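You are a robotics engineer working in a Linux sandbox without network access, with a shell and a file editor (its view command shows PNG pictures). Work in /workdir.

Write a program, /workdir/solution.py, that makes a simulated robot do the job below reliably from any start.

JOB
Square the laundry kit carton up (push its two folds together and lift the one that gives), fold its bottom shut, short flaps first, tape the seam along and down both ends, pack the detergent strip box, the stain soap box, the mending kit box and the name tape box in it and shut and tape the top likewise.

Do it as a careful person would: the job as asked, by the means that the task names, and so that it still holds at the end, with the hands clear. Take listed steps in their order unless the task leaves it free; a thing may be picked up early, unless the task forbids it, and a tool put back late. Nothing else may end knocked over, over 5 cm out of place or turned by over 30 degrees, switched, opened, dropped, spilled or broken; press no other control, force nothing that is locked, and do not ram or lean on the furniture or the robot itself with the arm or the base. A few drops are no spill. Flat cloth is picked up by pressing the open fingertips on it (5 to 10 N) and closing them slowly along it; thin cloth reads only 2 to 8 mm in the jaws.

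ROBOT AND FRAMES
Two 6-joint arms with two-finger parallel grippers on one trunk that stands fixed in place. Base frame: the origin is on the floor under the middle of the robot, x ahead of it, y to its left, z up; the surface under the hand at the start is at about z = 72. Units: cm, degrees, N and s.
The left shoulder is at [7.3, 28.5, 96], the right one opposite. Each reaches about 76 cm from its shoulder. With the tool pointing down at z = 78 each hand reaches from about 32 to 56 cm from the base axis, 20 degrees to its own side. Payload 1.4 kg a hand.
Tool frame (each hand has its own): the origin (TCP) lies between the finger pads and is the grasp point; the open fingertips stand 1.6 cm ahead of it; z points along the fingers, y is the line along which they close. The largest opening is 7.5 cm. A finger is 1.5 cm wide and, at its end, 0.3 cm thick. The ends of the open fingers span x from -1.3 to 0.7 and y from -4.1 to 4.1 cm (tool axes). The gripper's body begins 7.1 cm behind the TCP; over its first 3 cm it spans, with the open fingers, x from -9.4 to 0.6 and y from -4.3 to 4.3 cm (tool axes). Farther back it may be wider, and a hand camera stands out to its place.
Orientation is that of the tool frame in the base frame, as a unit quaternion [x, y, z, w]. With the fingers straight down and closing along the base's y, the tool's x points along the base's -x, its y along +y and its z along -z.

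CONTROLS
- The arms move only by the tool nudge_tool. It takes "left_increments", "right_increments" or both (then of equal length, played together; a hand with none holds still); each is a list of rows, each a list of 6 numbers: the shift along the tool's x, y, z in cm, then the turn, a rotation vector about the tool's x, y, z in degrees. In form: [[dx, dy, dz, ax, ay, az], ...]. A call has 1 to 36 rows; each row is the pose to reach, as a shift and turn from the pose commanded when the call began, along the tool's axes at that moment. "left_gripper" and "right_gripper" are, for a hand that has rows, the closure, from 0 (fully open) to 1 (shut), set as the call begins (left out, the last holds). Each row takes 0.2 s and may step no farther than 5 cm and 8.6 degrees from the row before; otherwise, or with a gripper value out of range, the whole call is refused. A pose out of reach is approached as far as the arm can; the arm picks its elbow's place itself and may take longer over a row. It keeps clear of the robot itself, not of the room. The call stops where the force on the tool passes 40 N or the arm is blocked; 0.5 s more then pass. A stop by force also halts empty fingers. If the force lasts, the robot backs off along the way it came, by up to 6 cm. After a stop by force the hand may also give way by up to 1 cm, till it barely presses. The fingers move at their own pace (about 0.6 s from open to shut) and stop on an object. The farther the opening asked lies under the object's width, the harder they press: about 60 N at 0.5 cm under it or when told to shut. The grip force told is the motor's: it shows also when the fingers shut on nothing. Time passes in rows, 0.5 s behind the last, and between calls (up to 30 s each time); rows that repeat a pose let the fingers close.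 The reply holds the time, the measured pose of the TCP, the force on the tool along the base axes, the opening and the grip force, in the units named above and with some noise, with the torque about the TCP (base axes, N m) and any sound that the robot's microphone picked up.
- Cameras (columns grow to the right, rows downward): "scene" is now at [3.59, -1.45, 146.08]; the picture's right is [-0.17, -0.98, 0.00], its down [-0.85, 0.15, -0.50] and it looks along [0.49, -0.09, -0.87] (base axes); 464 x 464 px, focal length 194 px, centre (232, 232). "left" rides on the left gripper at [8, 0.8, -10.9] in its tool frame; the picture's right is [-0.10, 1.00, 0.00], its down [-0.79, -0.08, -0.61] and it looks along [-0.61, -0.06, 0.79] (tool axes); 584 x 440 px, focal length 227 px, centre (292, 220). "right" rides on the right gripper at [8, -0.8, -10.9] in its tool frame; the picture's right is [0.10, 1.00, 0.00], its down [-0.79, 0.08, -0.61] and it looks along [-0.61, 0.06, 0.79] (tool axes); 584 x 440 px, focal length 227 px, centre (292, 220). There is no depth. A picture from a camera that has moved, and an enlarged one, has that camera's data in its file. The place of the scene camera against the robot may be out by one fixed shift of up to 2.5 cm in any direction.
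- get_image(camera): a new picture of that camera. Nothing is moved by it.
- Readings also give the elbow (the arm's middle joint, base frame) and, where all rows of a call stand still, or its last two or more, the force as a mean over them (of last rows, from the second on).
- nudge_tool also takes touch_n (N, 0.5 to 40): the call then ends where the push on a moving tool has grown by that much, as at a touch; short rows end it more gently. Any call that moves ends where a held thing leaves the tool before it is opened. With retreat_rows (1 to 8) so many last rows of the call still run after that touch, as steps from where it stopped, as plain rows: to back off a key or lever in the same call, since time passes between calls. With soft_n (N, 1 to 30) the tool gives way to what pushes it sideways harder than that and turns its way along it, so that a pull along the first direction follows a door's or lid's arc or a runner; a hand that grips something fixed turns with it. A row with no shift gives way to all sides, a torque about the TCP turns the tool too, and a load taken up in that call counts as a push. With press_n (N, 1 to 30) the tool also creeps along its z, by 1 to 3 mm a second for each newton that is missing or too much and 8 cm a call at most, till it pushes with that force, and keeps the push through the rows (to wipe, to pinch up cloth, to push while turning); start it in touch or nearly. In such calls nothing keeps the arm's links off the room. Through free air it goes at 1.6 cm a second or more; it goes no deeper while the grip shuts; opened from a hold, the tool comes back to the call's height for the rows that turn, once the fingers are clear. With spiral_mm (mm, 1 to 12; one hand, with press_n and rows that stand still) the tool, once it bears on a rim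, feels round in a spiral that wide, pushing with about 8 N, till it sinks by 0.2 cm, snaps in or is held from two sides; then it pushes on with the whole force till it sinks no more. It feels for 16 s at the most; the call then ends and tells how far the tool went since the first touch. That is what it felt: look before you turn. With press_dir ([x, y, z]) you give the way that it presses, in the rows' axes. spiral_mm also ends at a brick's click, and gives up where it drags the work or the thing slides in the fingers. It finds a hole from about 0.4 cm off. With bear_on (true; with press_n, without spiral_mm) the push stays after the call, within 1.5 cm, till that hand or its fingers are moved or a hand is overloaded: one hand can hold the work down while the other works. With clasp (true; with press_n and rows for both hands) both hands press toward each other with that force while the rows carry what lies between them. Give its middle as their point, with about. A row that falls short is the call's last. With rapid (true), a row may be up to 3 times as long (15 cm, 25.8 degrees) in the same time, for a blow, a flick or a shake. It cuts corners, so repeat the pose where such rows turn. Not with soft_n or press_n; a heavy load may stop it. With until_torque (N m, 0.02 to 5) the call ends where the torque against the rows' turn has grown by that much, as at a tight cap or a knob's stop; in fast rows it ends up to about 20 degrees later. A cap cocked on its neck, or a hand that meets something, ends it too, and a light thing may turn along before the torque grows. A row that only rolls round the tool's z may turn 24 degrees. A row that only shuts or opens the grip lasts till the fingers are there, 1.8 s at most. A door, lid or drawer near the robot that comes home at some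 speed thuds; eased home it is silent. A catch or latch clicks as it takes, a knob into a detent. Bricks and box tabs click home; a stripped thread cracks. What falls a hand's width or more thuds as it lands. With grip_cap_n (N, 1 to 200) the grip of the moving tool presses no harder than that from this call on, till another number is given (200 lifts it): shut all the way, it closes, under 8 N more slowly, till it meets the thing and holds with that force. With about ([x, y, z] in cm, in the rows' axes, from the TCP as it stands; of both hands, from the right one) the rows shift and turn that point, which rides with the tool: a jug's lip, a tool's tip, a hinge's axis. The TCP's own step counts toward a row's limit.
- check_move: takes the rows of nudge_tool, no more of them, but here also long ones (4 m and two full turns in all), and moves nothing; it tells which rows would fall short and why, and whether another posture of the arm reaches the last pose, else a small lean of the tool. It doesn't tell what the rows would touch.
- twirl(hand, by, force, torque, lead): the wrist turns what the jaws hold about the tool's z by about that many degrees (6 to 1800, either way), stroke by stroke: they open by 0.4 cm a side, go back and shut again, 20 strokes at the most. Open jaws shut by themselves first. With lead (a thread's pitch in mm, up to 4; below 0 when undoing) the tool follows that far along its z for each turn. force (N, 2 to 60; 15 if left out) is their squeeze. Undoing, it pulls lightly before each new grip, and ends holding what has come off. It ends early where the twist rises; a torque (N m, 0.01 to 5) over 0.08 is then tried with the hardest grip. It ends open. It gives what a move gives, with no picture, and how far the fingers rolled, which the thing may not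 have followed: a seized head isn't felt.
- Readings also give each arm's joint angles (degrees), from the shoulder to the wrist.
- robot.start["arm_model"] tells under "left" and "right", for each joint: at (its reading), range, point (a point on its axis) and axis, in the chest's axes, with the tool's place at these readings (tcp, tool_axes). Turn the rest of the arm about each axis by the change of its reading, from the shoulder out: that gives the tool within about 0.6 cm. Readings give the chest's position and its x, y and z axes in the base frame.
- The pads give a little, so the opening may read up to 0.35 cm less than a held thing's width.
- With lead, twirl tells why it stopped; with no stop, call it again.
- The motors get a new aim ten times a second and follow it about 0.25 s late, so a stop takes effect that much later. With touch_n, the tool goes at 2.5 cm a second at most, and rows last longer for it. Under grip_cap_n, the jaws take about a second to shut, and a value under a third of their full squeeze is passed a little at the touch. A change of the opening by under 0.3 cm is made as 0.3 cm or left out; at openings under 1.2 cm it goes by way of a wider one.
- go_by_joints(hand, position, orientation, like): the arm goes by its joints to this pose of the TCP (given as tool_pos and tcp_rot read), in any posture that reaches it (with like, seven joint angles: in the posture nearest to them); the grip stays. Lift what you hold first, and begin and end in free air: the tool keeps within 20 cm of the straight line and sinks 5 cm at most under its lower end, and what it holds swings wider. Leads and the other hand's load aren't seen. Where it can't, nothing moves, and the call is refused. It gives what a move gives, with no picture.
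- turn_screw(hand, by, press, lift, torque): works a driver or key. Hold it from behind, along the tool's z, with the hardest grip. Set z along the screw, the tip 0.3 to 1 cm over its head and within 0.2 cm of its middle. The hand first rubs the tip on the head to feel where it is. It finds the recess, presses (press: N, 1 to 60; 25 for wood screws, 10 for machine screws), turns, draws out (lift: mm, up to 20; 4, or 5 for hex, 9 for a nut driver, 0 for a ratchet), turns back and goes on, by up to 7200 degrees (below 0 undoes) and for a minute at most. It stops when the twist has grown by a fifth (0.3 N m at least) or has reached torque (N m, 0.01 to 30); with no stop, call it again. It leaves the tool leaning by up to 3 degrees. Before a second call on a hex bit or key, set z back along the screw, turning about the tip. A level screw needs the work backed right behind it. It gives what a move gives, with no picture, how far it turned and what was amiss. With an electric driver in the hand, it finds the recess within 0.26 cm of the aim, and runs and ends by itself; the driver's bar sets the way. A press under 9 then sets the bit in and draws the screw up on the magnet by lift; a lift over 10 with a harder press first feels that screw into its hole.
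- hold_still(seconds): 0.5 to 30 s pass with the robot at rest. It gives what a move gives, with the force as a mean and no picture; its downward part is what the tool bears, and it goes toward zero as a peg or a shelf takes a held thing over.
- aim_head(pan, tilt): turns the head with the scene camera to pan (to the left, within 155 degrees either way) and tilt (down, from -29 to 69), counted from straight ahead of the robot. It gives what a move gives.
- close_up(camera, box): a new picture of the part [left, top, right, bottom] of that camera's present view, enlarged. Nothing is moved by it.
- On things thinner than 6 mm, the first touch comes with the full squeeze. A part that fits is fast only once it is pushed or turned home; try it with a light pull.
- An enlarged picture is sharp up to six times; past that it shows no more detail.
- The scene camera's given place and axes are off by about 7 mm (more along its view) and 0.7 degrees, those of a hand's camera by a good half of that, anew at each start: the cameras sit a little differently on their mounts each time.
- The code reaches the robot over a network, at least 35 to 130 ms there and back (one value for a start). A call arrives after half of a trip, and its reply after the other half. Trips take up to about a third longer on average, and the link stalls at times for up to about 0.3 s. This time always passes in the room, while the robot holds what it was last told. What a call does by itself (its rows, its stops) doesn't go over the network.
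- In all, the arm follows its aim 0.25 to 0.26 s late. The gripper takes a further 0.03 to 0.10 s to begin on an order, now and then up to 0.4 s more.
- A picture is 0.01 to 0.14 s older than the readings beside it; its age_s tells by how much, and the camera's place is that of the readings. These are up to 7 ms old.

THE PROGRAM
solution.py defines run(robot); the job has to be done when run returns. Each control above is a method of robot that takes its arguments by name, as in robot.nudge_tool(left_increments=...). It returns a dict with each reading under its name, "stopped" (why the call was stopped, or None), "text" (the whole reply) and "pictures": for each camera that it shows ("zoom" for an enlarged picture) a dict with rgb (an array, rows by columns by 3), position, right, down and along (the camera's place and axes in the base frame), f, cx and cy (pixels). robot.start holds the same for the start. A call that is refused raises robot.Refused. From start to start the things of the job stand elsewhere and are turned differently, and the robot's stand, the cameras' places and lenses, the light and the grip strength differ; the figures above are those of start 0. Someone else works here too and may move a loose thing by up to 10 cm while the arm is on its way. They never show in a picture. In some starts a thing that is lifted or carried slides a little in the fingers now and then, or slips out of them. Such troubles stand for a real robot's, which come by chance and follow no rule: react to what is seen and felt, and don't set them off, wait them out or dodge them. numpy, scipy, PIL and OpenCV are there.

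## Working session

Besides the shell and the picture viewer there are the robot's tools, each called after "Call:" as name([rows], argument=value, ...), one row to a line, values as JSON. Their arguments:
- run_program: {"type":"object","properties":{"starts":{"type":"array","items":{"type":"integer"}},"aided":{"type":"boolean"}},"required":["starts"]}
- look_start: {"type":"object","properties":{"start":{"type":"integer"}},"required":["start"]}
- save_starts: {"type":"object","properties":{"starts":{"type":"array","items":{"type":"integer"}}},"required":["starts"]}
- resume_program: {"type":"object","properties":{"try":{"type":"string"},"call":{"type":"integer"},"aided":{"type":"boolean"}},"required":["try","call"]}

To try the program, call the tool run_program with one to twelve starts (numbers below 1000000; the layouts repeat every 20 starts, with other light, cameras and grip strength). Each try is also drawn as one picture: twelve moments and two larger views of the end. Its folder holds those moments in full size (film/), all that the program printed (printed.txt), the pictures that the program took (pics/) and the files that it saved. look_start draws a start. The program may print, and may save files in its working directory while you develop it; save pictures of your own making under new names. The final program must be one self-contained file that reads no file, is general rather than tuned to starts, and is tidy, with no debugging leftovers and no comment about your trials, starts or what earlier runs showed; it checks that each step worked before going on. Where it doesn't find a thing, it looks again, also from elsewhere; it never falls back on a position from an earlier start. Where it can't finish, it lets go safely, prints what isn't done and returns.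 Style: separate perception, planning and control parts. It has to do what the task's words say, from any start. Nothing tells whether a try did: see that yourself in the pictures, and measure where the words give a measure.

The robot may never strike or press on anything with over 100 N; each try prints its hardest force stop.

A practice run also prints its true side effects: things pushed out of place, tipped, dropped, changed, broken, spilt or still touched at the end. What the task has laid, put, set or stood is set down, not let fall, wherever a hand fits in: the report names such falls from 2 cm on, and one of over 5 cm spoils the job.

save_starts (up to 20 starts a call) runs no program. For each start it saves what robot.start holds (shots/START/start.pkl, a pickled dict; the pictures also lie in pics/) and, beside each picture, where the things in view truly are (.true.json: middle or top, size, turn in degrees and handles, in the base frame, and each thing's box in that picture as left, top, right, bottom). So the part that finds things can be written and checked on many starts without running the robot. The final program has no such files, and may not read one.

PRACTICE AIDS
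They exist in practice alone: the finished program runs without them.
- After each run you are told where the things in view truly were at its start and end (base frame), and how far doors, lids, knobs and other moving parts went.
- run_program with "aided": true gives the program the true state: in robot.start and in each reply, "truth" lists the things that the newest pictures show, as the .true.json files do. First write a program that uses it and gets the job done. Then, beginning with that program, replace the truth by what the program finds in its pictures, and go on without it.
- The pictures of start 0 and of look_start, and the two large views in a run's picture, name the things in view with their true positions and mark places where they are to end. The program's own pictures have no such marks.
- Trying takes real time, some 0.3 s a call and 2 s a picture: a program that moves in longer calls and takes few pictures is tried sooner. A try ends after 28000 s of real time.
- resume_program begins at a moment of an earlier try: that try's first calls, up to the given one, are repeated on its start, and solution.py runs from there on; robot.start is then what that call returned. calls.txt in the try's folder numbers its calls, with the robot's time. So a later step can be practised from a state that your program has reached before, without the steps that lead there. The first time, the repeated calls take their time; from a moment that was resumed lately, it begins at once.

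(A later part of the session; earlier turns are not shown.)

View /workdir/runs/144_start40/film.png

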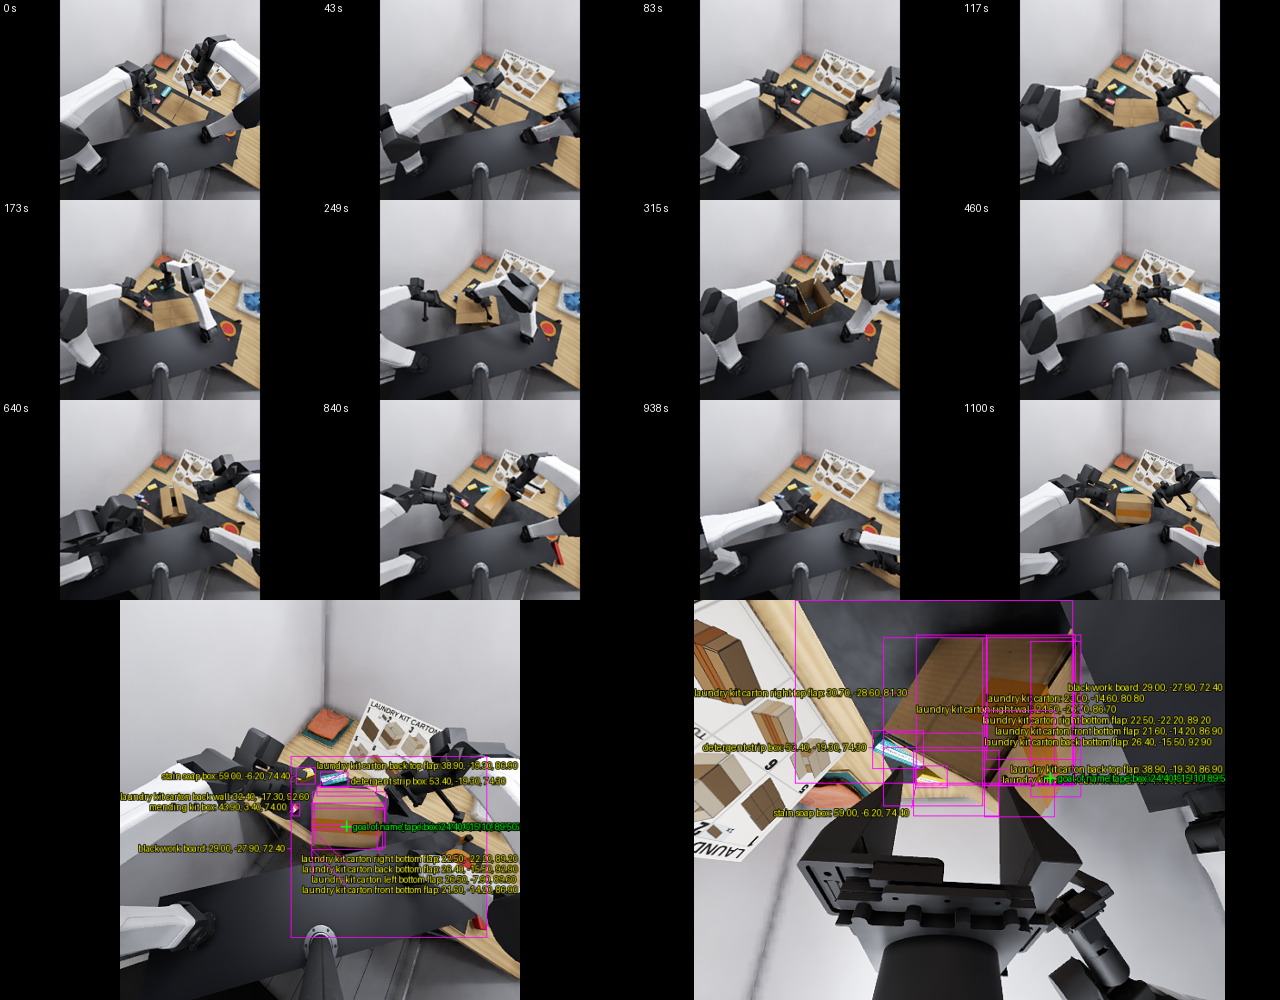

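```bash
cd /workdir; wc -l lib/*.py; cat mkj; cat ed.py
```

```text
   248 lib/a_geo.py
   176 lib/b_shapes.py
   358 lib/c_see.py
   158 lib/d_room.py
   157 lib/dbg.py
   214 lib/e_ctl.py
   327 lib/f_cell.py
   280 lib/g_square.py
   247 lib/h_turn.py
   210 lib/i_flaps.py
   340 lib/j_tape.py
   246 lib/k_pack.py
   111 lib/m_job.py
    31 lib/x1.py
     9 lib/x2.py
    23 lib/x3.py
     2 lib/x4.py
  3137 total
#!/bin/bash
cd /workdir; ./mk a_ b_ c_ d_ e_ f_ g_ h_ i_ j_ k_ m_ dbg ${1:-x4}
def sub(p,a,b,n=1):
    p='/workdir/lib/'+p if '/' not in p else p
    import glob; p=glob.glob(p+'*')[0]
    s=open(p).read(); assert s.count(a)>=1,(p,a); open(p,'w').write(s.replace(a,b) if n==0 else s.replace(a,b,n))
def cut(p,a,b,new):
    import glob; p=glob.glob('/workdir/lib/'+p+'*')[0]
    s=open(p).read(); i=s.index(a); j=s.index(b,i) if b else len(s); open(p,'w').write(s[:i]+new+s[j:])
```

```bash
cd /workdir; cat lib/h_turn.py
```

```text
class Pinch:
    """One of two fingertips that carry the carton between them.

    `stages` lists the carton's motion so far and the hand's turn (a rotation vector), which it follows in part.
    The wall rises `height` above the fingertip, and the hand comes and goes `clear` cm out from it."""

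    def __init__(self, arm, point, normal, stages, height, clear):
        self.arm, self.point, self.normal, self.stages, self.height, self.clear = arm, point, normal, stages, height, clear
        self.toward = heading(-stages[len(stages) // 2][0][:3, :3] @ normal)
        self.azimuth = heading(point - [*arm.kin.base, 0])

    def pose(self, yaw, lean, veer, share, stage=0, out=0.0, up=0.0, force=0.0):
        motion, turn = self.stages[stage]
        normal = motion[:3, :3] @ self.normal
        R = spun(share * turn * Z) @ spun(turn * (1, 1, 0)) @ leant(self.azimuth + yaw, lean, self.toward + veer)
        T = tip_at(R, apply(motion, self.point) + normal * (bulge(R, -normal, self.height) + out) + up * Z)
        return self.arm.kin.straining(T, -force * normal) if force else T

    def task(self, leans, veers, shares):
        options, last = [], len(self.stages) - 1
        for cost, choice in variants((0, 30, -30, 60, -60, 90, -90), leans, veers, shares):
            off = [apply(self.pose(*choice, k), TIP) - apply(self.stages[k][0], self.point) for k in (0, last)]
            options.append((0.5 * cost + 2.5 * max(0.0, np.linalg.norm(off, axis=1).max() - 0.9), choice))
        return options, lambda *c: [self.pose(*c, 0, self.clear, 5), *(self.pose(*c, k, 0, 0, 7) for k in range(0, last + 1, 2)),
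                                    self.pose(*c, last, self.clear, 5)]


HANGING = 35.0  # the tube's tilt when it hangs from a hinge of its roof


class Turning(Squaring):
    """Moving the carton about, standing it up and turning it over."""

    def clearance(self, carton, but=()):
        """How far a carton would be from the other things, the platform and from overhanging the board."""
        T, half = carton.bounds()
        grid = np.array(list(itertools.product(np.linspace(-1, 1, 7), np.linspace(-1, 1, 7), (-0.95, -0.3, 0.4, 1))))
        balls = np.column_stack([apply(T, grid * half), np.zeros(len(grid))])
        over = np.abs(apply(inv(self.board.foot), balls[:, :3])[:, 0]).max() - 16.5
        return min(5.0 - over, *(obstacle.distance(balls) for obstacle in [PLATFORM, *self.obstacles([self.carton, *but])]))

    def spinning_room(self, place, but=()):
        return min(self.clearance(Carton(*place, yaw, 'stilts'), but) for yaw in range(0, 180, 30))

    def strain(self, place):
        """The cost of working at a place: for being off the best one, and far from the left shoulder."""
        return 0.12 * np.linalg.norm((place - WORK_PLACE) * (2, 1)) + 0.6 * max(0.0, math.dist(place, self.left.kin.base) - 53)

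    def place_merit(self, place, but=()):
        return min(self.spinning_room(place, but), 3.0) - self.strain(place)

    def work_place(self, but=()):
        """Where the carton is worked on: within reach of both arms, with room to spin it."""
        places = apply(self.board.foot, [[x, y, 0] for x in np.arange(-6, 3.1, 1.5) for y in np.arange(-10, 12.6, 2.5)])[:, :2]
        return max(sorted(places, key=self.strain)[:40], key=lambda place: self.place_merit(place, but))

    def leftward(self, point):
        """The direction in which two hands best face each other across a point."""
        return unit(unit([*(self.left.kin.base - point[:2]), 0]) - unit([*(self.right.kin.base - point[:2]), 0]))

    def plan_carry(self, points, stages, height, *options):
        """The room left, and both hands' pinches with their choices, for taking two opposite points through stages."""
        normal = unit(points[0] - points[1])
        way = 1 if (stages[len(stages) // 2][0][:3, :3] @ normal) @ self.leftward(points.mean(0)) > 0 else -1
        flare = max(0.0, *(-self.carton[name] for name in Carton.UPPER))
        pinches = [Pinch(arm, point, sign * normal, stages, height, 3 + 0.7 * FLAP * sin(flare))
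                   for arm, point, sign in zip(self.arms.values(), points[::way], (way, -way))]
        left, *choices = self.rank_both(*(pinch.task(*options) for pinch in pinches), but=[self.carton])
        return left, pinches, choices

    def carry(self, pinches, choices, squeeze):
        """Close two fingertips on the carton, take it through their stages and let go."""
        def poses(*where):
            return [pinch.pose(*choice, *where) for pinch, choice in zip(pinches, choices)]

        last, clear = len(pinches[0].stages) - 1, pinches[0].clear
        self.go_both(*poses(0, clear, 5), 0.0)
        self.confirm(self.carton)
        self.move(*poses(0, clear - 0.5), speed=10)
        self.servo(*poses(0, 0.8), tries=1, speed=6)
        asked = squeeze
        for attempt in range(4):
            self.move(*poses(0, 0, 0, asked), speed=4, hold=3)
            felt = np.mean([pinch.arm.force @ pinch.normal for pinch in pinches])
            print('  pinch', round(asked, 1), round(felt, 1), round(np.linalg.norm(self.left.tip - self.right.tip), 1))
            if felt > 0.8 * squeeze or attempt == 3 or self.carton.limp:
                break
            asked += min(squeeze - felt + 1, 0.55 * squeeze)
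        ways = zip(*(poses(k, 0, 0, asked) for k in range(1, last + 1)))
        if self.move(*map(list, ways), speed=6, spin=22, hold=2):
            away = unit(self.left.tip - self.right.tip)
            self.move(*([shifted(arm.pose, 3 * arm.way * away + up * Z) for up in (0, 5)] for arm in self.arms.values()), speed=8)
        else:
            self.move(*poses(last, clear - 1.5), speed=4)
            self.move(*poses(last, clear, 5), speed=12)

    def plan_shift(self, start, goal):
        """The best plan for carrying the standing carton from start to goal."""
        turn, plans = goal['yaw'] - start['yaw'], []
        stages = [(level(*(start.foot[:2, 3] * (1 - s) + goal.foot[:2, 3] * s), start['yaw'] + turn * s, BOARD_Z + up) @ inv(start.foot),
                   Z * turn * (s - 0.5)) for s, up in zip((0, 0.02, 0.25, 0.5, 0.75, 0.98, 1), (0, 0.7, 0.7, 0.7, 0.7, 0.7, 0))]
        rise = start.bounds()[1][2] * 2 - start.rim
        skew = start.limp * (np.clip(0.6 - 0.025 * turn, 0, 1.5) - 7.5 * cos(start['spread']))  # this diagonal keeps the walls square
        for axis in (0, 1):
            normal = start.foot[:3, axis]
            if abs(stages[3][0][:3, :3] @ normal @ self.leftward(goal.foot[:3, 3])) > 0.45:
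                points = start.foot[:3, 3] + (start.rim - 3) * Z + np.outer((1, -1), normal * HALF[axis] + skew * start.foot[:3, 1 - axis])
                plans.append(self.plan_carry(points, stages, 3 + rise, (38, 28, 50), (0, 30, -30), (0.6, 0.9, 0.3)))
        return max(plans, key=lambda plan: plan[0], default=(-99, None, None))

    def plan_stage(self, x, y, turn):
        """The carton after the next stage on its way to a place and through a turn, and the plan for that stage."""
        start, plans = self.carton, []
        here, middle = start.foot[:2, 3], self.work_place()
        stages = [((x, y), share) for share in (1, 0.7, 0.45)] + [(middle, share) for share in (1, 0.7, 0.45, 0.2)]
        if math.dist(here, middle) > 3:
            stages += [(place, share) for place in ((x, y), middle, (here + middle) / 2) for share in (0, -0.25, 0.3)]
        for self.margin, least in ((0.0, 0.0), (-3.0, -0.4)):
            for place, share in stages:
                step = start.changed(x=place[0], y=place[1], yaw=start['yaw'] + share * turn, spread=90)
                plans.append((*self.plan_shift(start, step), step, self.margin))
                if plans[-1][0] > least:
                    return plans[-1][1:4]
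        left, pinches, choices, step, self.margin = max(plans, key=lambda plan: plan[0] + 0.3 * plan[4])
        if left < -1.5:
            self.margin = 0.0
            raise Stuck('the hands cannot shift the carton')
        return pinches, choices, step

    def shift_to(self, x, y, yaw, within=(2.5, 9.0)):
        """Carry the standing carton to a place, stage by stage; True if it had to be moved.

        `yaw` less the present one is the whole turn."""
        for tries in range(7):
            turn = yaw - self.carton['yaw']
            if math.dist((x, y), self.carton.foot[:2, 3]) < within[0] and abs(turn) < within[1]:
                return tries > 0
            pinches, choices, step = self.plan_stage(x, y, turn / math.ceil(max(abs(turn), 1) / 100))
            self.carry(pinches, choices, 5.0 if self.packets else 9.0)
            self.margin = 0.0
            self.find_carton(step, 5, 20)
        raise Upset('the carton does not get to its place')

    def plan_tipping(self, toward, place, turn, pinch, reach, height, roll=56.0):
        """A plan for tipping the carton toward a heading so that it ends at a place, turned a little.

        It tips about the foot edge `reach` ahead of its middle; `pinch` is how far ahead of that middle and how high
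        the short walls are held, and `height` how high its middle stands."""
        start = level(self.carton['x'], self.carton['y'], toward, BOARD_Z)
        edge, middle, stages = np.array([reach, 0, 0]), np.array([0, 0, height]), []
        down = level(*place, toward + turn, BOARD_Z) @ pose(p=[-height, 0, 0])
        landing = apply(down, rot(Y, roll) @ (middle - edge))
        for angle, s, up in ((0, 0, 0), (0.15 * roll, 0.1, 0.6), (0.4 * roll, 0.3, 1), (0.7 * roll, 0.6, 1), (roll, 1, 1),
                             (roll, 1, -0.2), (0.7 * roll + 27, 1, -0.3), (0.35 * roll + 58, 1, -0.3), (90, 1, -0.1)):
            R = rot(Z, toward + turn * s) @ rot(Y, angle)
            foot = down[:3, 3] if s == 1 else apply(start, middle) * (1 - s) + landing * s - R @ (middle - edge)
            motion = pose(R, [*foot[:2], BOARD_Z + up]) @ pose(p=-edge) @ inv(start)
            stages.append((motion, R[:, 1] * (min(angle, roll) - roll / 2) + Z * turn * (s - 0.5)))
        points = apply(start, [[pinch[0], side * HALF[0], pinch[1]] for side in (1, -1)])
        return self.plan_carry(points, stages, 12, (55, 45, 65, 35), (0, 20, -20, 40, -40), (0.6,))

    def turn_over(self, place):
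        """Tip the carton from its stilts onto a long wall, and on to its shut end."""
        lower, upper = dict.fromkeys(Carton.LOWER, 90), dict.fromkeys(Carton.UPPER, 90)
        for _ in range(4):
            if self.carton.stance == 'upright':
                return
            if self.carton.stance == 'stilts':
                self.shift_to(*place, self.carton['yaw'] + wrapped(heading(self.leftward(place)) - self.carton['yaw'], 180), (5, 15))
                ways, tipping = (self.carton['yaw'] - 90, self.carton['yaw'] + 90), ((-5, 14), HALF[1], WALL + FLAP)
            else:
                ways, tipping = (self.carton['yaw'] - 90,), ((-3.3, 8), WALL + PLY, HALF[1])
            turn = np.clip(wrapped(heading(self.leftward(place)) - self.carton['yaw'], 180), -20, 20)
            plans = {toward: self.plan_tipping(toward, place, turn, *tipping) for toward in ways}
            toward = max(plans, key=lambda toward: plans[toward][0])
            print('  tip', {round(k): round(v[0], 1) for k, v in plans.items()})
            if plans[toward][0] < -0.5:
                raise Failed('the hands cannot tip the carton')
            self.carry(*plans[toward][1:], 9.0)
            yaw = toward + turn + 90
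            stances = [Carton(*place, yaw, 'lying', **upper), Carton(*place, yaw, 'upright', **lower), Carton(*place, yaw, 'stilts', **upper)]
            self.find_carton(stances.pop(self.carton.stance == 'lying'), 9, 20, stances)
        if self.carton.stance != 'upright':
            raise Upset('the carton has not turned over')

    def raising(self, place, toward):
        """The poses of the lying tube's middle as it is lifted by its near end, swung round and pivoted upright."""
        lying, reach = self.carton, WALL + FLAP

        def tilted(edge, yaw, tilt, up=0.0):
            return level(*edge, yaw, BOARD_Z + up) @ pose(rot(Y, tilt)) @ pose(p=[-reach, 0, HALF[1]])

        yaw, edge = lying['yaw'] - 90, place - HALF[1] * rot(Z, toward)[:2, 0]
        start = tilted(lying.foot[:2, 3] + reach * rot(Z, yaw)[:2, 0], yaw, 0)
        hanging, stages = tilted(edge, toward, HANGING, 1.5), [start]
        for s, tilt, up in ((0, 16, 0), (0, HANGING, 1.5), (0.33, HANGING, 1.5), (0.67, HANGING, 1.5)):
            T = tilted((0, 0), yaw + wrapped(toward - yaw) * s, tilt, up)
            T[:2, 3] = start[:2, 3] * (1 - s) + hanging[:2, 3] * s
            stages.append(T)
        return stages + [hanging] + [tilted(edge, toward, tilt) for tilt in np.linspace(HANGING, 90, 7)]

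    def stand_up(self, place):
        """Take the lying tube by the roof's near flap, let it hang, and pivot it upright on its far end."""
        lying, plans = self.carton, []
        aims = [(toward, *(place + share * (lying.foot[:2, 3] - place) + (ahead, 0))) for share, ahead in ((0, 0), (0.8, 0), (0.8, 3))
                for toward in (-80, -72, -90, 70, 80)]
        stages = {aim: self.raising(np.array(aim[1:]), aim[0]) for aim in aims}
        hull = np.array(list(itertools.product(np.linspace(-1, 1, 9), np.linspace(-1, 1, 5), (-1, 1)))) * [WALL + FLAP, *HALF]
        hulls = {aim: np.column_stack([np.vstack([apply(T, hull) for T in way]), np.zeros(len(way) * len(hull))]) for aim, way in stages.items()}
        free = {aim: min(obstacle.distance(balls[len(hull):]) for obstacle in [PLATFORM, *self.obstacles([lying])]) for aim, balls in hulls.items()}
        costs = {aim: max(0.0, 2 - free[aim]) + 0.1 * (i % 5) + 1.0 * (i > 4) for i, aim in enumerate(aims)}

        def way(along, veer, roll, bend, aim):
            z, y = rot(Z, veer) @ X, Z * roll
            grip = pose(np.column_stack([np.cross(y, z), y, z]), [-WALL - FLAP + 2.4, along, HALF[1] - PLY])
            start, bends = stages[aim][0], [bend, bend - 6] + [24] * 5 + [22, 20, 17, 14, 11, 8]
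            bent = start @ shifted(turned(grip, Y, bend, grip[:3, 3]), 0.8 * Z)
            held = [T @ turned(grip, Y, angle, [-WALL, 0, HALF[1]]) for T, angle in zip(stages[aim], bends)]
            return [shifted(bent, -3.2 * start[:3, 0] + 3.5 * Z), shifted(bent, -2.3 * start[:3, 0]), bent, *held, shifted(held[-1], 4 * Z)]

        for side, arm in self.arms.items():
            options = variants(np.array([3, 0, 5.5, -3]) * arm.way, np.array([35, 50, 20, 62, 0]) * -arm.way, (1, -1), (30, 37, 44))
            options = [(0.5 * cost + 0.03 * choice[3] + costs[aim], (*choice, aim)) for cost, choice in options for aim in sorted(aims, key=costs.get)[:8]]
            plans.append((*self.ranked(side, options, way, 5.0, but=[lying])[0][:3], side))
        _, left, choice, side = max(plans, key=lambda plan: plan[0])
        print('  stand', side, round(left, 1), np.array(choice[:4]), np.round(choice[4]), round(free[choice[4]], 1))
        if left < -1.5:
            raise Failed('no hand can stand the carton up')
        arm, poses = self.arms[side], way(*choice)
        self.make_way(self.other(side).side, np.vstack([*arm.kin.balls(arm.kin.solve(np.array(poses)), OPEN), hulls[choice[4]][::3]]))
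        self.go(side, poses[0], 5.0)
        self.confirm(lying)
        self.reach(**{side: poses[1:3]}, speed=8)
        self.move(**{side: poses[3]}, speed=3, grip={side: 0.0}, hold=2)
        self.move(**{side: poses[4:9]}, speed=8, spin=25, hold=3)
        self.move(**{side: shifted(poses[9], -2.5 * Z)}, speed=1.5, touch_n=4)
        low = np.clip(arm.aim[2, 3] - poses[9][2, 3], -2.5, 1.0) - 0.15
        self.move(**{side: [shifted(T, low * Z * k) for T, k in zip(poses[10:-1], (1, 1, 0.9, 0.7, 0.4, 0))]}, speed=5)
        self.move(**{side: shifted(arm.aim, -2 * Z)}, speed=2, touch_n=4)
        self.move(**{side: arm.aim}, grip={side: 4.0}, hold=3)
        self.move(**{side: shifted(arm.aim, 7 * Z)}, speed=10)
        toward, x, y = choice[4]
        self.find_carton(Carton(x, y, toward - 90, 'stilts'), 9, 20, [lying, lying.changed(x=x, y=y, yaw=toward + 90)])
        if self.carton.stance == 'lying':
            raise Upset('the carton has fallen back')
```

```bash
cd /workdir; cat lib/g_square.py
```

```text
# ======================================================================================
# Skills
# ======================================================================================

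LYING_X = 40.0
NEAREST_X = 24.0  # nearer than this, the robot's body is in a hand's way
WORK_PLACE = np.array([36.5, -9.0])


class Folds:
    """The fingertips' poses at the two folds of a lying tube; B is a frame under its floor wall, with y to the left.

    A pose begins with the hand's turn and lean; `angle` is that of the walls, and `force` the push toward the other fold."""
    GIVE = 19.5  # the degrees by which a wrist joint yields under the most that it can bear

    def __init__(self, B, left, right):
        self.B, self.kins, self.floors = B, (left.kin, right.kin), [0.0, 0.0]

    def left(self, turn, lean, tilt, angle=0.0, out=0.0, up=0.0, force=0.0, down=0.0):
        R = rot(X, -np.interp(angle, (35, 85), (tilt, 33))) @ tool_down(turn, lean)
        return self.kins[0].straining(self.B @ tip_at(R, [0, 11.3 + out, self.floors[0] + up]), -force * self.B[:3, 1] - down * Z)

    def right(self, turn, lean, angle, depth, out=0.0, up=0.0, force=0.0):
        R = rot(X, np.interp(depth, (0.5, 1.3), (0.08 * angle - 2, 13 - 0.05 * angle))) @ tool_down(turn, lean + 0.1 * angle)
        fold = np.array([0, -11, 2 * PLY]) + rot(X, -angle) @ [0, -15.1, -2 * PLY]
        T = self.B @ tip_at(R, fold - Y * (bulge(R, Y, depth) + out) + Z * (self.floors[1] + up - depth))
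        return self.kins[1].straining(T, force * self.B[:3, 1])

    def overload(self, *choice):
        """The cost of pushing hard with the left hand held like this."""
        kin = self.kins[0]
        free, strained = kin.solve(np.array([self.left(*choice), self.left(*choice, 0, 0, 0, 31, 4)]))
        return 0.5 * max(0.0, np.nan_to_num(np.abs(strained - free).max(), nan=40) - self.GIVE + 1) + 0.3 * np.clip(6 - kin.margin(strained), 0, 15)


class Squaring(Cell):
    """Opening the flat carton into a square tube."""
    FACE = np.array([-0.3, 0.95, -0.6])  # where the finger's side bears on a wall
    ARC = (20, 17), (29, 13), (41, 10), (55, 7), (70, 5), (85, 3)  # the walls' angle and the push that it takes

    def square_up(self):
        for attempt, push in enumerate(((27, 7), (29, 10), (25, 5), (30, 7), (23, 8), (28, 4), (30, 11))):
            if self.carton['spread'] < 10:
                self.bring_out()
            if self.carton['spread'] < 60 and not self.raise_fold(*push):
                self.find_tube(self.carton, 10, 15)
                continue
            self.overfold(min(10 + 7 * attempt, 30))
            if self.carton['spread'] > 86 - attempt:
                return
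        raise Failed('the carton is not squared up')

    def floor_wall(self, carton=None):
        """A frame under the wall that the tube lies on, x along the tube and y to the left."""
        carton = carton or self.carton
        return carton.foot @ pose(rot(Z, -90), [7.5 * cos(carton['spread']), 0, 0])

    def farthest(self, thing):
        """How far a thing reaches beyond the board's middle line."""
        return apply(inv(self.board.foot), thing.corners())[:, 0].max()

    @staticmethod
    def crowding(thing, others):
        """By how much a flat thing is too near to some obstacles."""
        T, half = thing.bounds()
        outline = apply(T, list(itertools.product(*np.linspace(-half[:2], half[:2], 9).T, (0.5 - half[2],))))
        return max(0.0, *(1 - other.distance(np.column_stack([outline, np.zeros(len(outline))])) for other in others))

    def slide_out(self, carton):
        """How far the flat carton is slid away from the robot before it is opened."""
        B = self.floor_wall(carton)
        return np.clip((LYING_X - B[0, 3]) / B[0, 0], 0, max(0.0, 19.8 - self.farthest(carton)))

    def shove(self, thing, cost, lengths):
        """Push a flat thing by an edge with a fingertip, in the way that lowers its `cost` most; returns it as it should then lie."""
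        gyration, edges = thing.edges()
        body = Cluster(thing.balls() - [0, 0, 0, 0.8]) if isinstance(thing, Gun) else Block(*thing.bounds())

        def moved(point, normal, _, length):
            lever = np.cross(point, normal)[2]
            advance = length / (1 + lever ** 2 / gyration)
            turn = math.degrees(advance * lever / gyration)
            x, y, _ = apply(thing.foot, rot(Z, turn / 2) @ normal * advance)
            return thing.changed(x=x, y=y, yaw=thing['yaw'] + turn)

        def way(push, yaw, lean, toward):
            (point, normal, top, length), R = push, leant(yaw, lean, toward)
            depth = min(0.75 * top, 1.6)
            behind = bulge(R, thing.foot[:3, :3] @ normal, depth)
            steps = ((0, -1.3, top + 4), (0, -1.3, top), (0, behind + 1.6, top + 1.2), (0, behind + 1.6, top - depth),
                     *((s, behind, top - depth) for s in (0, 0.5, 1)), (0.9, behind, top + 4))
            return [tip_at(R, apply(moved(*push[:3], s * length).foot, point - normal * out + up * Z)) for s, out, up in steps]

        def wedging(push, *attitude):
            """The cost of a finger that leans over the thing, which would press it down rather than along."""
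            return max(0.0, bulge(leant(*attitude), thing.foot[:3, :3] @ push[1], 1.6) - 2.3)

        pushes = [(*edge, length) for edge in edges for length in lengths]
        gains, best = [0.4 * (cost(thing) - cost(moved(*push))) for push in pushes], (-99, None, None)
        for gain, push in sorted(zip(gains, pushes), key=lambda pair: -pair[0]):
            if gain < 0.12 or best[0] > gain + 1.3:
                break
            for side, arm in self.arms.items():
                azimuth = heading(apply(thing.foot, push[0])[:2] - arm.kin.base)
                options = variants([push], azimuth + np.array([0, 45, -45, 90, -90]), (10, 22, 34, 45, 55), (azimuth, azimuth - 45 * arm.way, 180))
                merit, left, choice, _ = self.ranked(side, [(price + wedging(*c), c) for price, c in options], way, but=[thing], touch=[body])[0]
                if left > -0.5:
                    best = max(best, (gain + min(left, 1.5) + 2 * min(left, 0) + 0.15 * (merit - left), side, choice, left), key=lambda plan: plan[0])
        _, side, choice = best[:3]
        if choice is None:
            raise Stuck(f'the {thing.name} cannot be pushed within reach')
        push = choice[0]
        print('  shove', thing.name[:5], side, round(best[3], 1), push[0].round(1), push[3], np.round(choice[1:]), round(cost(thing), 1), round(cost(moved(*push)), 1))
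        self.stroke(side, thing, way(*choice))
        return moved(*push)

    def stroke(self, side, thing, way):
        """Feel for a flat thing's top, go down beside it and push it along."""
        arm, (above, top, beside, low, *along, clear) = self.arms[side], way
        self.make_way(self.other(side).side, arm.kin.balls(arm.kin.solve(np.array(way))))
        self.go(side, above, 0.0)
        self.confirm(thing)
        self.servo(**{side: shifted(top, 1.8 * Z)}, tries=2, speed=6)
        self.move(**{side: shifted(arm.aim, -3.2 * Z)}, speed=2, touch_n=5)
        lag = arm.aim[:3, 3] - arm.pose[:3, 3] + np.clip(arm.tip[2] - apply(top, TIP)[2], -0.8, 0.8) * Z
        print('  stroke', lag.round(1), arm.force.round(), end=' ')
        self.move(**{side: [shifted(top, lag + 1.2 * Z), shifted(beside, lag)]}, speed=5)
        if self.move(**{side: shifted(low, lag)}, speed=2, touch_n=5):
            lag[2] = arm.aim[2, 3] - low[2, 3] + 0.15
        if self.move(**{side: [shifted(T, lag) for T in along]}, speed=3.5, hold=2):
            self.upsets += 1
        else:
            self.servo(**{side: shifted(along[-1], (arm.pose - along[-1])[2, 3] * Z)}, tries=2, within=0.6, limit=12, sideways=True, speed=3.5)
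        print(round(lag[2], 1), (arm.tip - apply(along[-1], TIP)).round(1), arm.force.round())
        back = (clear - along[-1])[:3, 3]
        self.move(**{side: [shifted(arm.aim, back * (1, 1, 0)), shifted(arm.aim, back + 1.5 * Z)]}, speed=8)

    def plan_folds(self, carton):
        """The room that the hands have at the folds of a lying tube, and how each is best held there."""
        folds = Folds(self.floor_wall(carton), self.left, self.right)
        standing = Block(*self.tube_on(folds.B[:3, 3], carton['yaw'], 90).bounds())
        options = [(cost + folds.overload(*choice), choice) for cost, choice in variants((0, 12), (10, 0, 20, 30), (13, 22, 30))]
        _, left, l, _ = self.ranked('left', options, lambda *c: [folds.left(*c, 85), folds.left(*c, 85, 1, 5)], but=self.loose(), touch=[standing])[0]
        _, right, r, _ = self.ranked('right', variants((0, -12, 12, -25, 25), (15, 8, 0, -7)),
                                     lambda *c: [folds.right(*c, *step) for step in ((2, 0.5, 1.3), (2, 0.5, 0, 0, 30), (12, 0.5, 0, 0, 30), (90, 2))],
                                     but=[self.carton])[0]
        rising = apply(folds.B, [[self.slide_out(carton) - WALL - FLAP, y - 15.2 * cos(angle), 15.2 * sin(angle) + 2 * PLY]
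                                 for y in (-11.3, 11.3) for angle in range(24, 60, 5)])
        return min(left - folds.overload(*l), right, 0.5 + PLATFORM.distance(np.column_stack([rising, np.zeros(len(rising))]))), l, r

    def bring_out(self):
        """Push the flat carton to where the hands get at both its folds; True if it had to be moved."""
        if self.plan_folds(self.carton)[0] > 1.2:
            return False
        goals = [self.carton.changed(x=x, y=y, yaw=self.board['yaw'] + 90 + turn) for turn in range(-36, 49, 6) for x, y, _ in
                 apply(self.board.foot, [[x, y, 0] for x in (-5, -2, 1, 4) for y in range(-2, 15, 3)])]
        goals = [goal for goal in goals if self.farthest(goal) < 22]
        frames, lacks = np.array([goal.foot for goal in goals]), np.array([max(0.0, 2.4 - self.plan_folds(goal)[0]) for goal in goals])

        def cost(carton):
            distances = np.linalg.norm((frames - carton.foot) @ [[18, -18], [0, 0], [0, 0], [1, 1]], axis=(1, 2))
            return (distances + 6 * lacks).min() + max(0.0, self.farthest(carton) - 22.5) + self.crowding(carton, [Cluster(self.gun.balls())])

        for pushes in range(10):
            try:
                self.find_tube(self.shove(self.carton, cost, (2.5, 4.5, 6.5)), 8, 25)
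            except Stuck:
                break
            print('  bring', apply(inv(self.board.foot), self.carton.foot[:3, 3]).round(1), round(self.carton['yaw'] - self.board['yaw'] - 90), self.plan_folds(self.carton))
            if self.plan_folds(self.carton)[0] > 2.0 - 0.15 * pushes:
                break
        return True

    def find_tube(self, expected, span, turn):
        self.carton = expected
        floor = self.floor_wall()[:3, 3]
        views = self.watch(expected)
        tubes = [self.tube_on(floor, expected['yaw'], spread) for spread in (2, 20, 40, 60, 76, 90, 104)]
        tubes = [search(tube, views, (span, 4), turn, 1.6)[0] for tube in tubes]
        best = max(tubes, key=lambda tube: quality(tube, views, 0.8))
        best = scan(fitted(best, views, 2, 4)[0], 'spread', best['spread'] + np.arange(-8, 9, 2), views)
        self.carton, rating = fitted(best.changed(spread=max(best['spread'], 2)), views, 1, 2, spread=4)
        if rating < 0.5:
            self.find_carton(best, spread=10)

    @staticmethod
    def tube_on(floor, yaw, spread):
        x, y, _ = floor - rot(Z, yaw) @ X * 7.5 * cos(spread)
        return Carton(x, y, yaw, 'lying', spread=spread)

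    def raise_fold(self, push, press):
        """Push the folds together and lift the right one till the walls stand; False if it did not give.

        The left fingertip is kept on the board with the force `press`, since it would hold the walls shut if it bore on the upper one.
        A fingertip on the board has only just hold of the flat fold, so it lifts that once, then again with a deeper hold."""
        B, yaw, spread = self.floor_wall(), self.carton['yaw'], self.carton['spread']
        inward, flat = B[:3, 1], spread < 10
        outward = self.slide_out(self.carton)
        drift = np.clip(WORK_PLACE[1] + 2 - B[1, 3], min(apply(inv(B), self.board.foot[:3, 3])[1] + 1.5, 0.0), 0.0)
        first, folds = (2.0, 0.5) if flat else (spread, 2.2), Folds(B, self.left, self.right)
        left, right, floors, (free, l, r) = folds.left, folds.right, folds.floors, self.plan_folds(self.carton)
        print('  folds', round(free, 1), l, r)
        if free < -2.5:
            raise Failed('the hands have no room at the folds')

        def swing(*steps, **options):
            """Both hands through steps (angle, depth, force) of the fold's arc; True if they were stopped."""
            return self.move([left(*l, angle, 0, 0.003 * angle, max(force, 2), 2) for angle, _, force in steps],
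                             [right(*r, angle, depth, 0, 0, force) for angle, depth, force in steps], **options)

        def give_up():
            self.move(*([shifted(arm.pose, up * Z + 1.5 * arm.way * inward) for up in (0.5, 7)] for arm in self.arms.values()), speed=8)
            return False

        finger = np.vstack([placed(left(*l, angle, 1.7), hand_balls(0)) for angle in (0, 85)])
        if any(Block(*packet.bounds()).distance(finger) < 0.3 for packet in self.packets.values()):
            self.go('left', left(*l, 0, -0.5, 7), 0.0)
            self.move(left=[left(*l, 0, out, up) for out, up in ((-0.5, 1.7), (1.7, 1.4), (4.7, 1.2), (1, 3))], speed=5)
        self.go_both(left(*l, first[0], 1, 5), right(*r, *first, 1.3, 5), 0.0)
        self.confirm(self.carton)
        self.servo(left(*l, first[0], 1, 2), right(*r, *first, 1.3, 2 * flat), tries=2, speed=8)
        for i, arm in enumerate((self.left, self.right)[:1 + flat]):
            self.move(**{arm.side: shifted(arm.aim, -4 * Z)}, speed=2, touch_n=8)
            floors[i] = max(arm.tip[2] - BOARD_Z, -0.8)
        if max(floors) > 1.0:
            return give_up()
        self.move(left(*l, first[0], 1, 0, 0, 2), right(*r, *first, 1.1), speed=3, hold=1)
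        swing((*first, 3), speed=3, hold=1)
        if flat:
            for angle, force, down, slide in ((3, 10, 2, 0), (3, 10, 2, outward), (2, 2, press, 0), (3, push, press, 0), (12, push, press, 0)):
                B = folds.B = B @ pose(p=slide * X)
                self.carton = self.tube_on(B[:3, 3], yaw, 2)
                stopped = self.move(left(*l, 0, 0, 0, force, down), right(*r, angle, 0.5, 0, 0, force), speed=4 if angle < 5 else 2, hold=1)
                print('  push', force, round(self.left.tip[2] - BOARD_Z - floors[0], 2), self.left.force.round(), self.right.force.round())
                if stopped or (force > 5 and min(self.left.force @ inward, -self.right.force @ inward) < 0.5 * force):
                    return give_up()
            apart_flat = np.linalg.norm(self.left.tip - self.right.tip)
            if swing(*[(angle, 0.4, force) for angle, force in self.ARC[:3]], speed=5, hold=1):
                return give_up()
            if np.linalg.norm(self.left.tip - self.right.tip) > apart_flat:
                swing((20, 0.4, 14), (3, 0.4, 8), (2, 0.4, 0), speed=5)
                return give_up()
            if swing(*[(angle, 0.4, force) for angle, force in self.ARC[3:]], speed=5, hold=10):
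                return give_up()
            self.move(left(*l, 85, 0, 0, 2, 2), [right(*r, *step) for step in ((60, 0.4, 1), (40, 0.4, 1.5), (22, 0.4, 2), (14, 2.0, 1.5))], speed=8, hold=6)
            swing((14, 2.0, 3), (14, 2.0, 16), speed=4, hold=1)
        if swing(*[(angle, 1.3, force) for angle, force in self.ARC if angle > first[0]], speed=5) or np.linalg.norm(self.right.force) > 16:
            return give_up()
        self.move([left(*l, 85, out, 0.7, 3) for out in (0, drift)], [shifted(self.right.aim, out * inward) for out in (0, drift)], speed=4)
        self.carton = self.tube_on(apply(B, [0, drift, 0]), yaw, 85)
        self.left.busy = True
        return True

    def overfold(self, seconds, angle=146):
        """Lean the walls past the square, so that they spring back to it."""
        B = self.floor_wall()

        def right(yaw, lean, tilt, a, radius=14.3):
            R = rot(X, -tilt) @ tool_down(yaw, lean)
            return B @ tip_at(R, [0, -10.8 - radius * cos(a), radius * sin(a)], self.FACE)

        r = self.plan('right', variants((0, 15, -15), (28, 20, 36, 12), (25, 18, 10)),
                      lambda *c: [right(*c, a) for a in (70, 102, angle)], but=self.loose(), least=-1.5)
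        if self.left.busy:
            self.left.busy = False
            self.move(right=right(*r, 102, 14.6), speed=4, spin=20)
            self.move(left=[shifted(self.left.aim, apply(B, v) - B[:3, 3]) for v in ([0, 3, 3], [0, 18, 13])], speed=10)
        else:
            self.go('right', right(*r, 62, 19), 0.0)
            self.confirm(self.carton)
            self.move(right=[right(*r, 72, 14.8), right(*r, 102, 14.6)], speed=6)
        self.make_way('left', self.right.kin.balls(self.right.kin.solve(np.array([right(*r, a) for a in (110, angle)]))), 4)
        self.move(right=[right(*r, a) for a in (112, 125)], speed=5)
        self.move(right=[right(*r, a) for a in (138, angle + 8)], speed=2.5, touch_n=10)
        self.wait(seconds)
        self.move(right=[right(*r, a, 14.5) for a in (125, 110, 95, 85)] + [right(*r[:2], 10, 70, 17)], speed=6)
        self.move(right=shifted(self.right.aim, 5 * Z - 4 * B[:3, 1]))
        self.find_tube(self.tube_on(B[:3, 3], self.carton['yaw'], 90), 8, 10)
```

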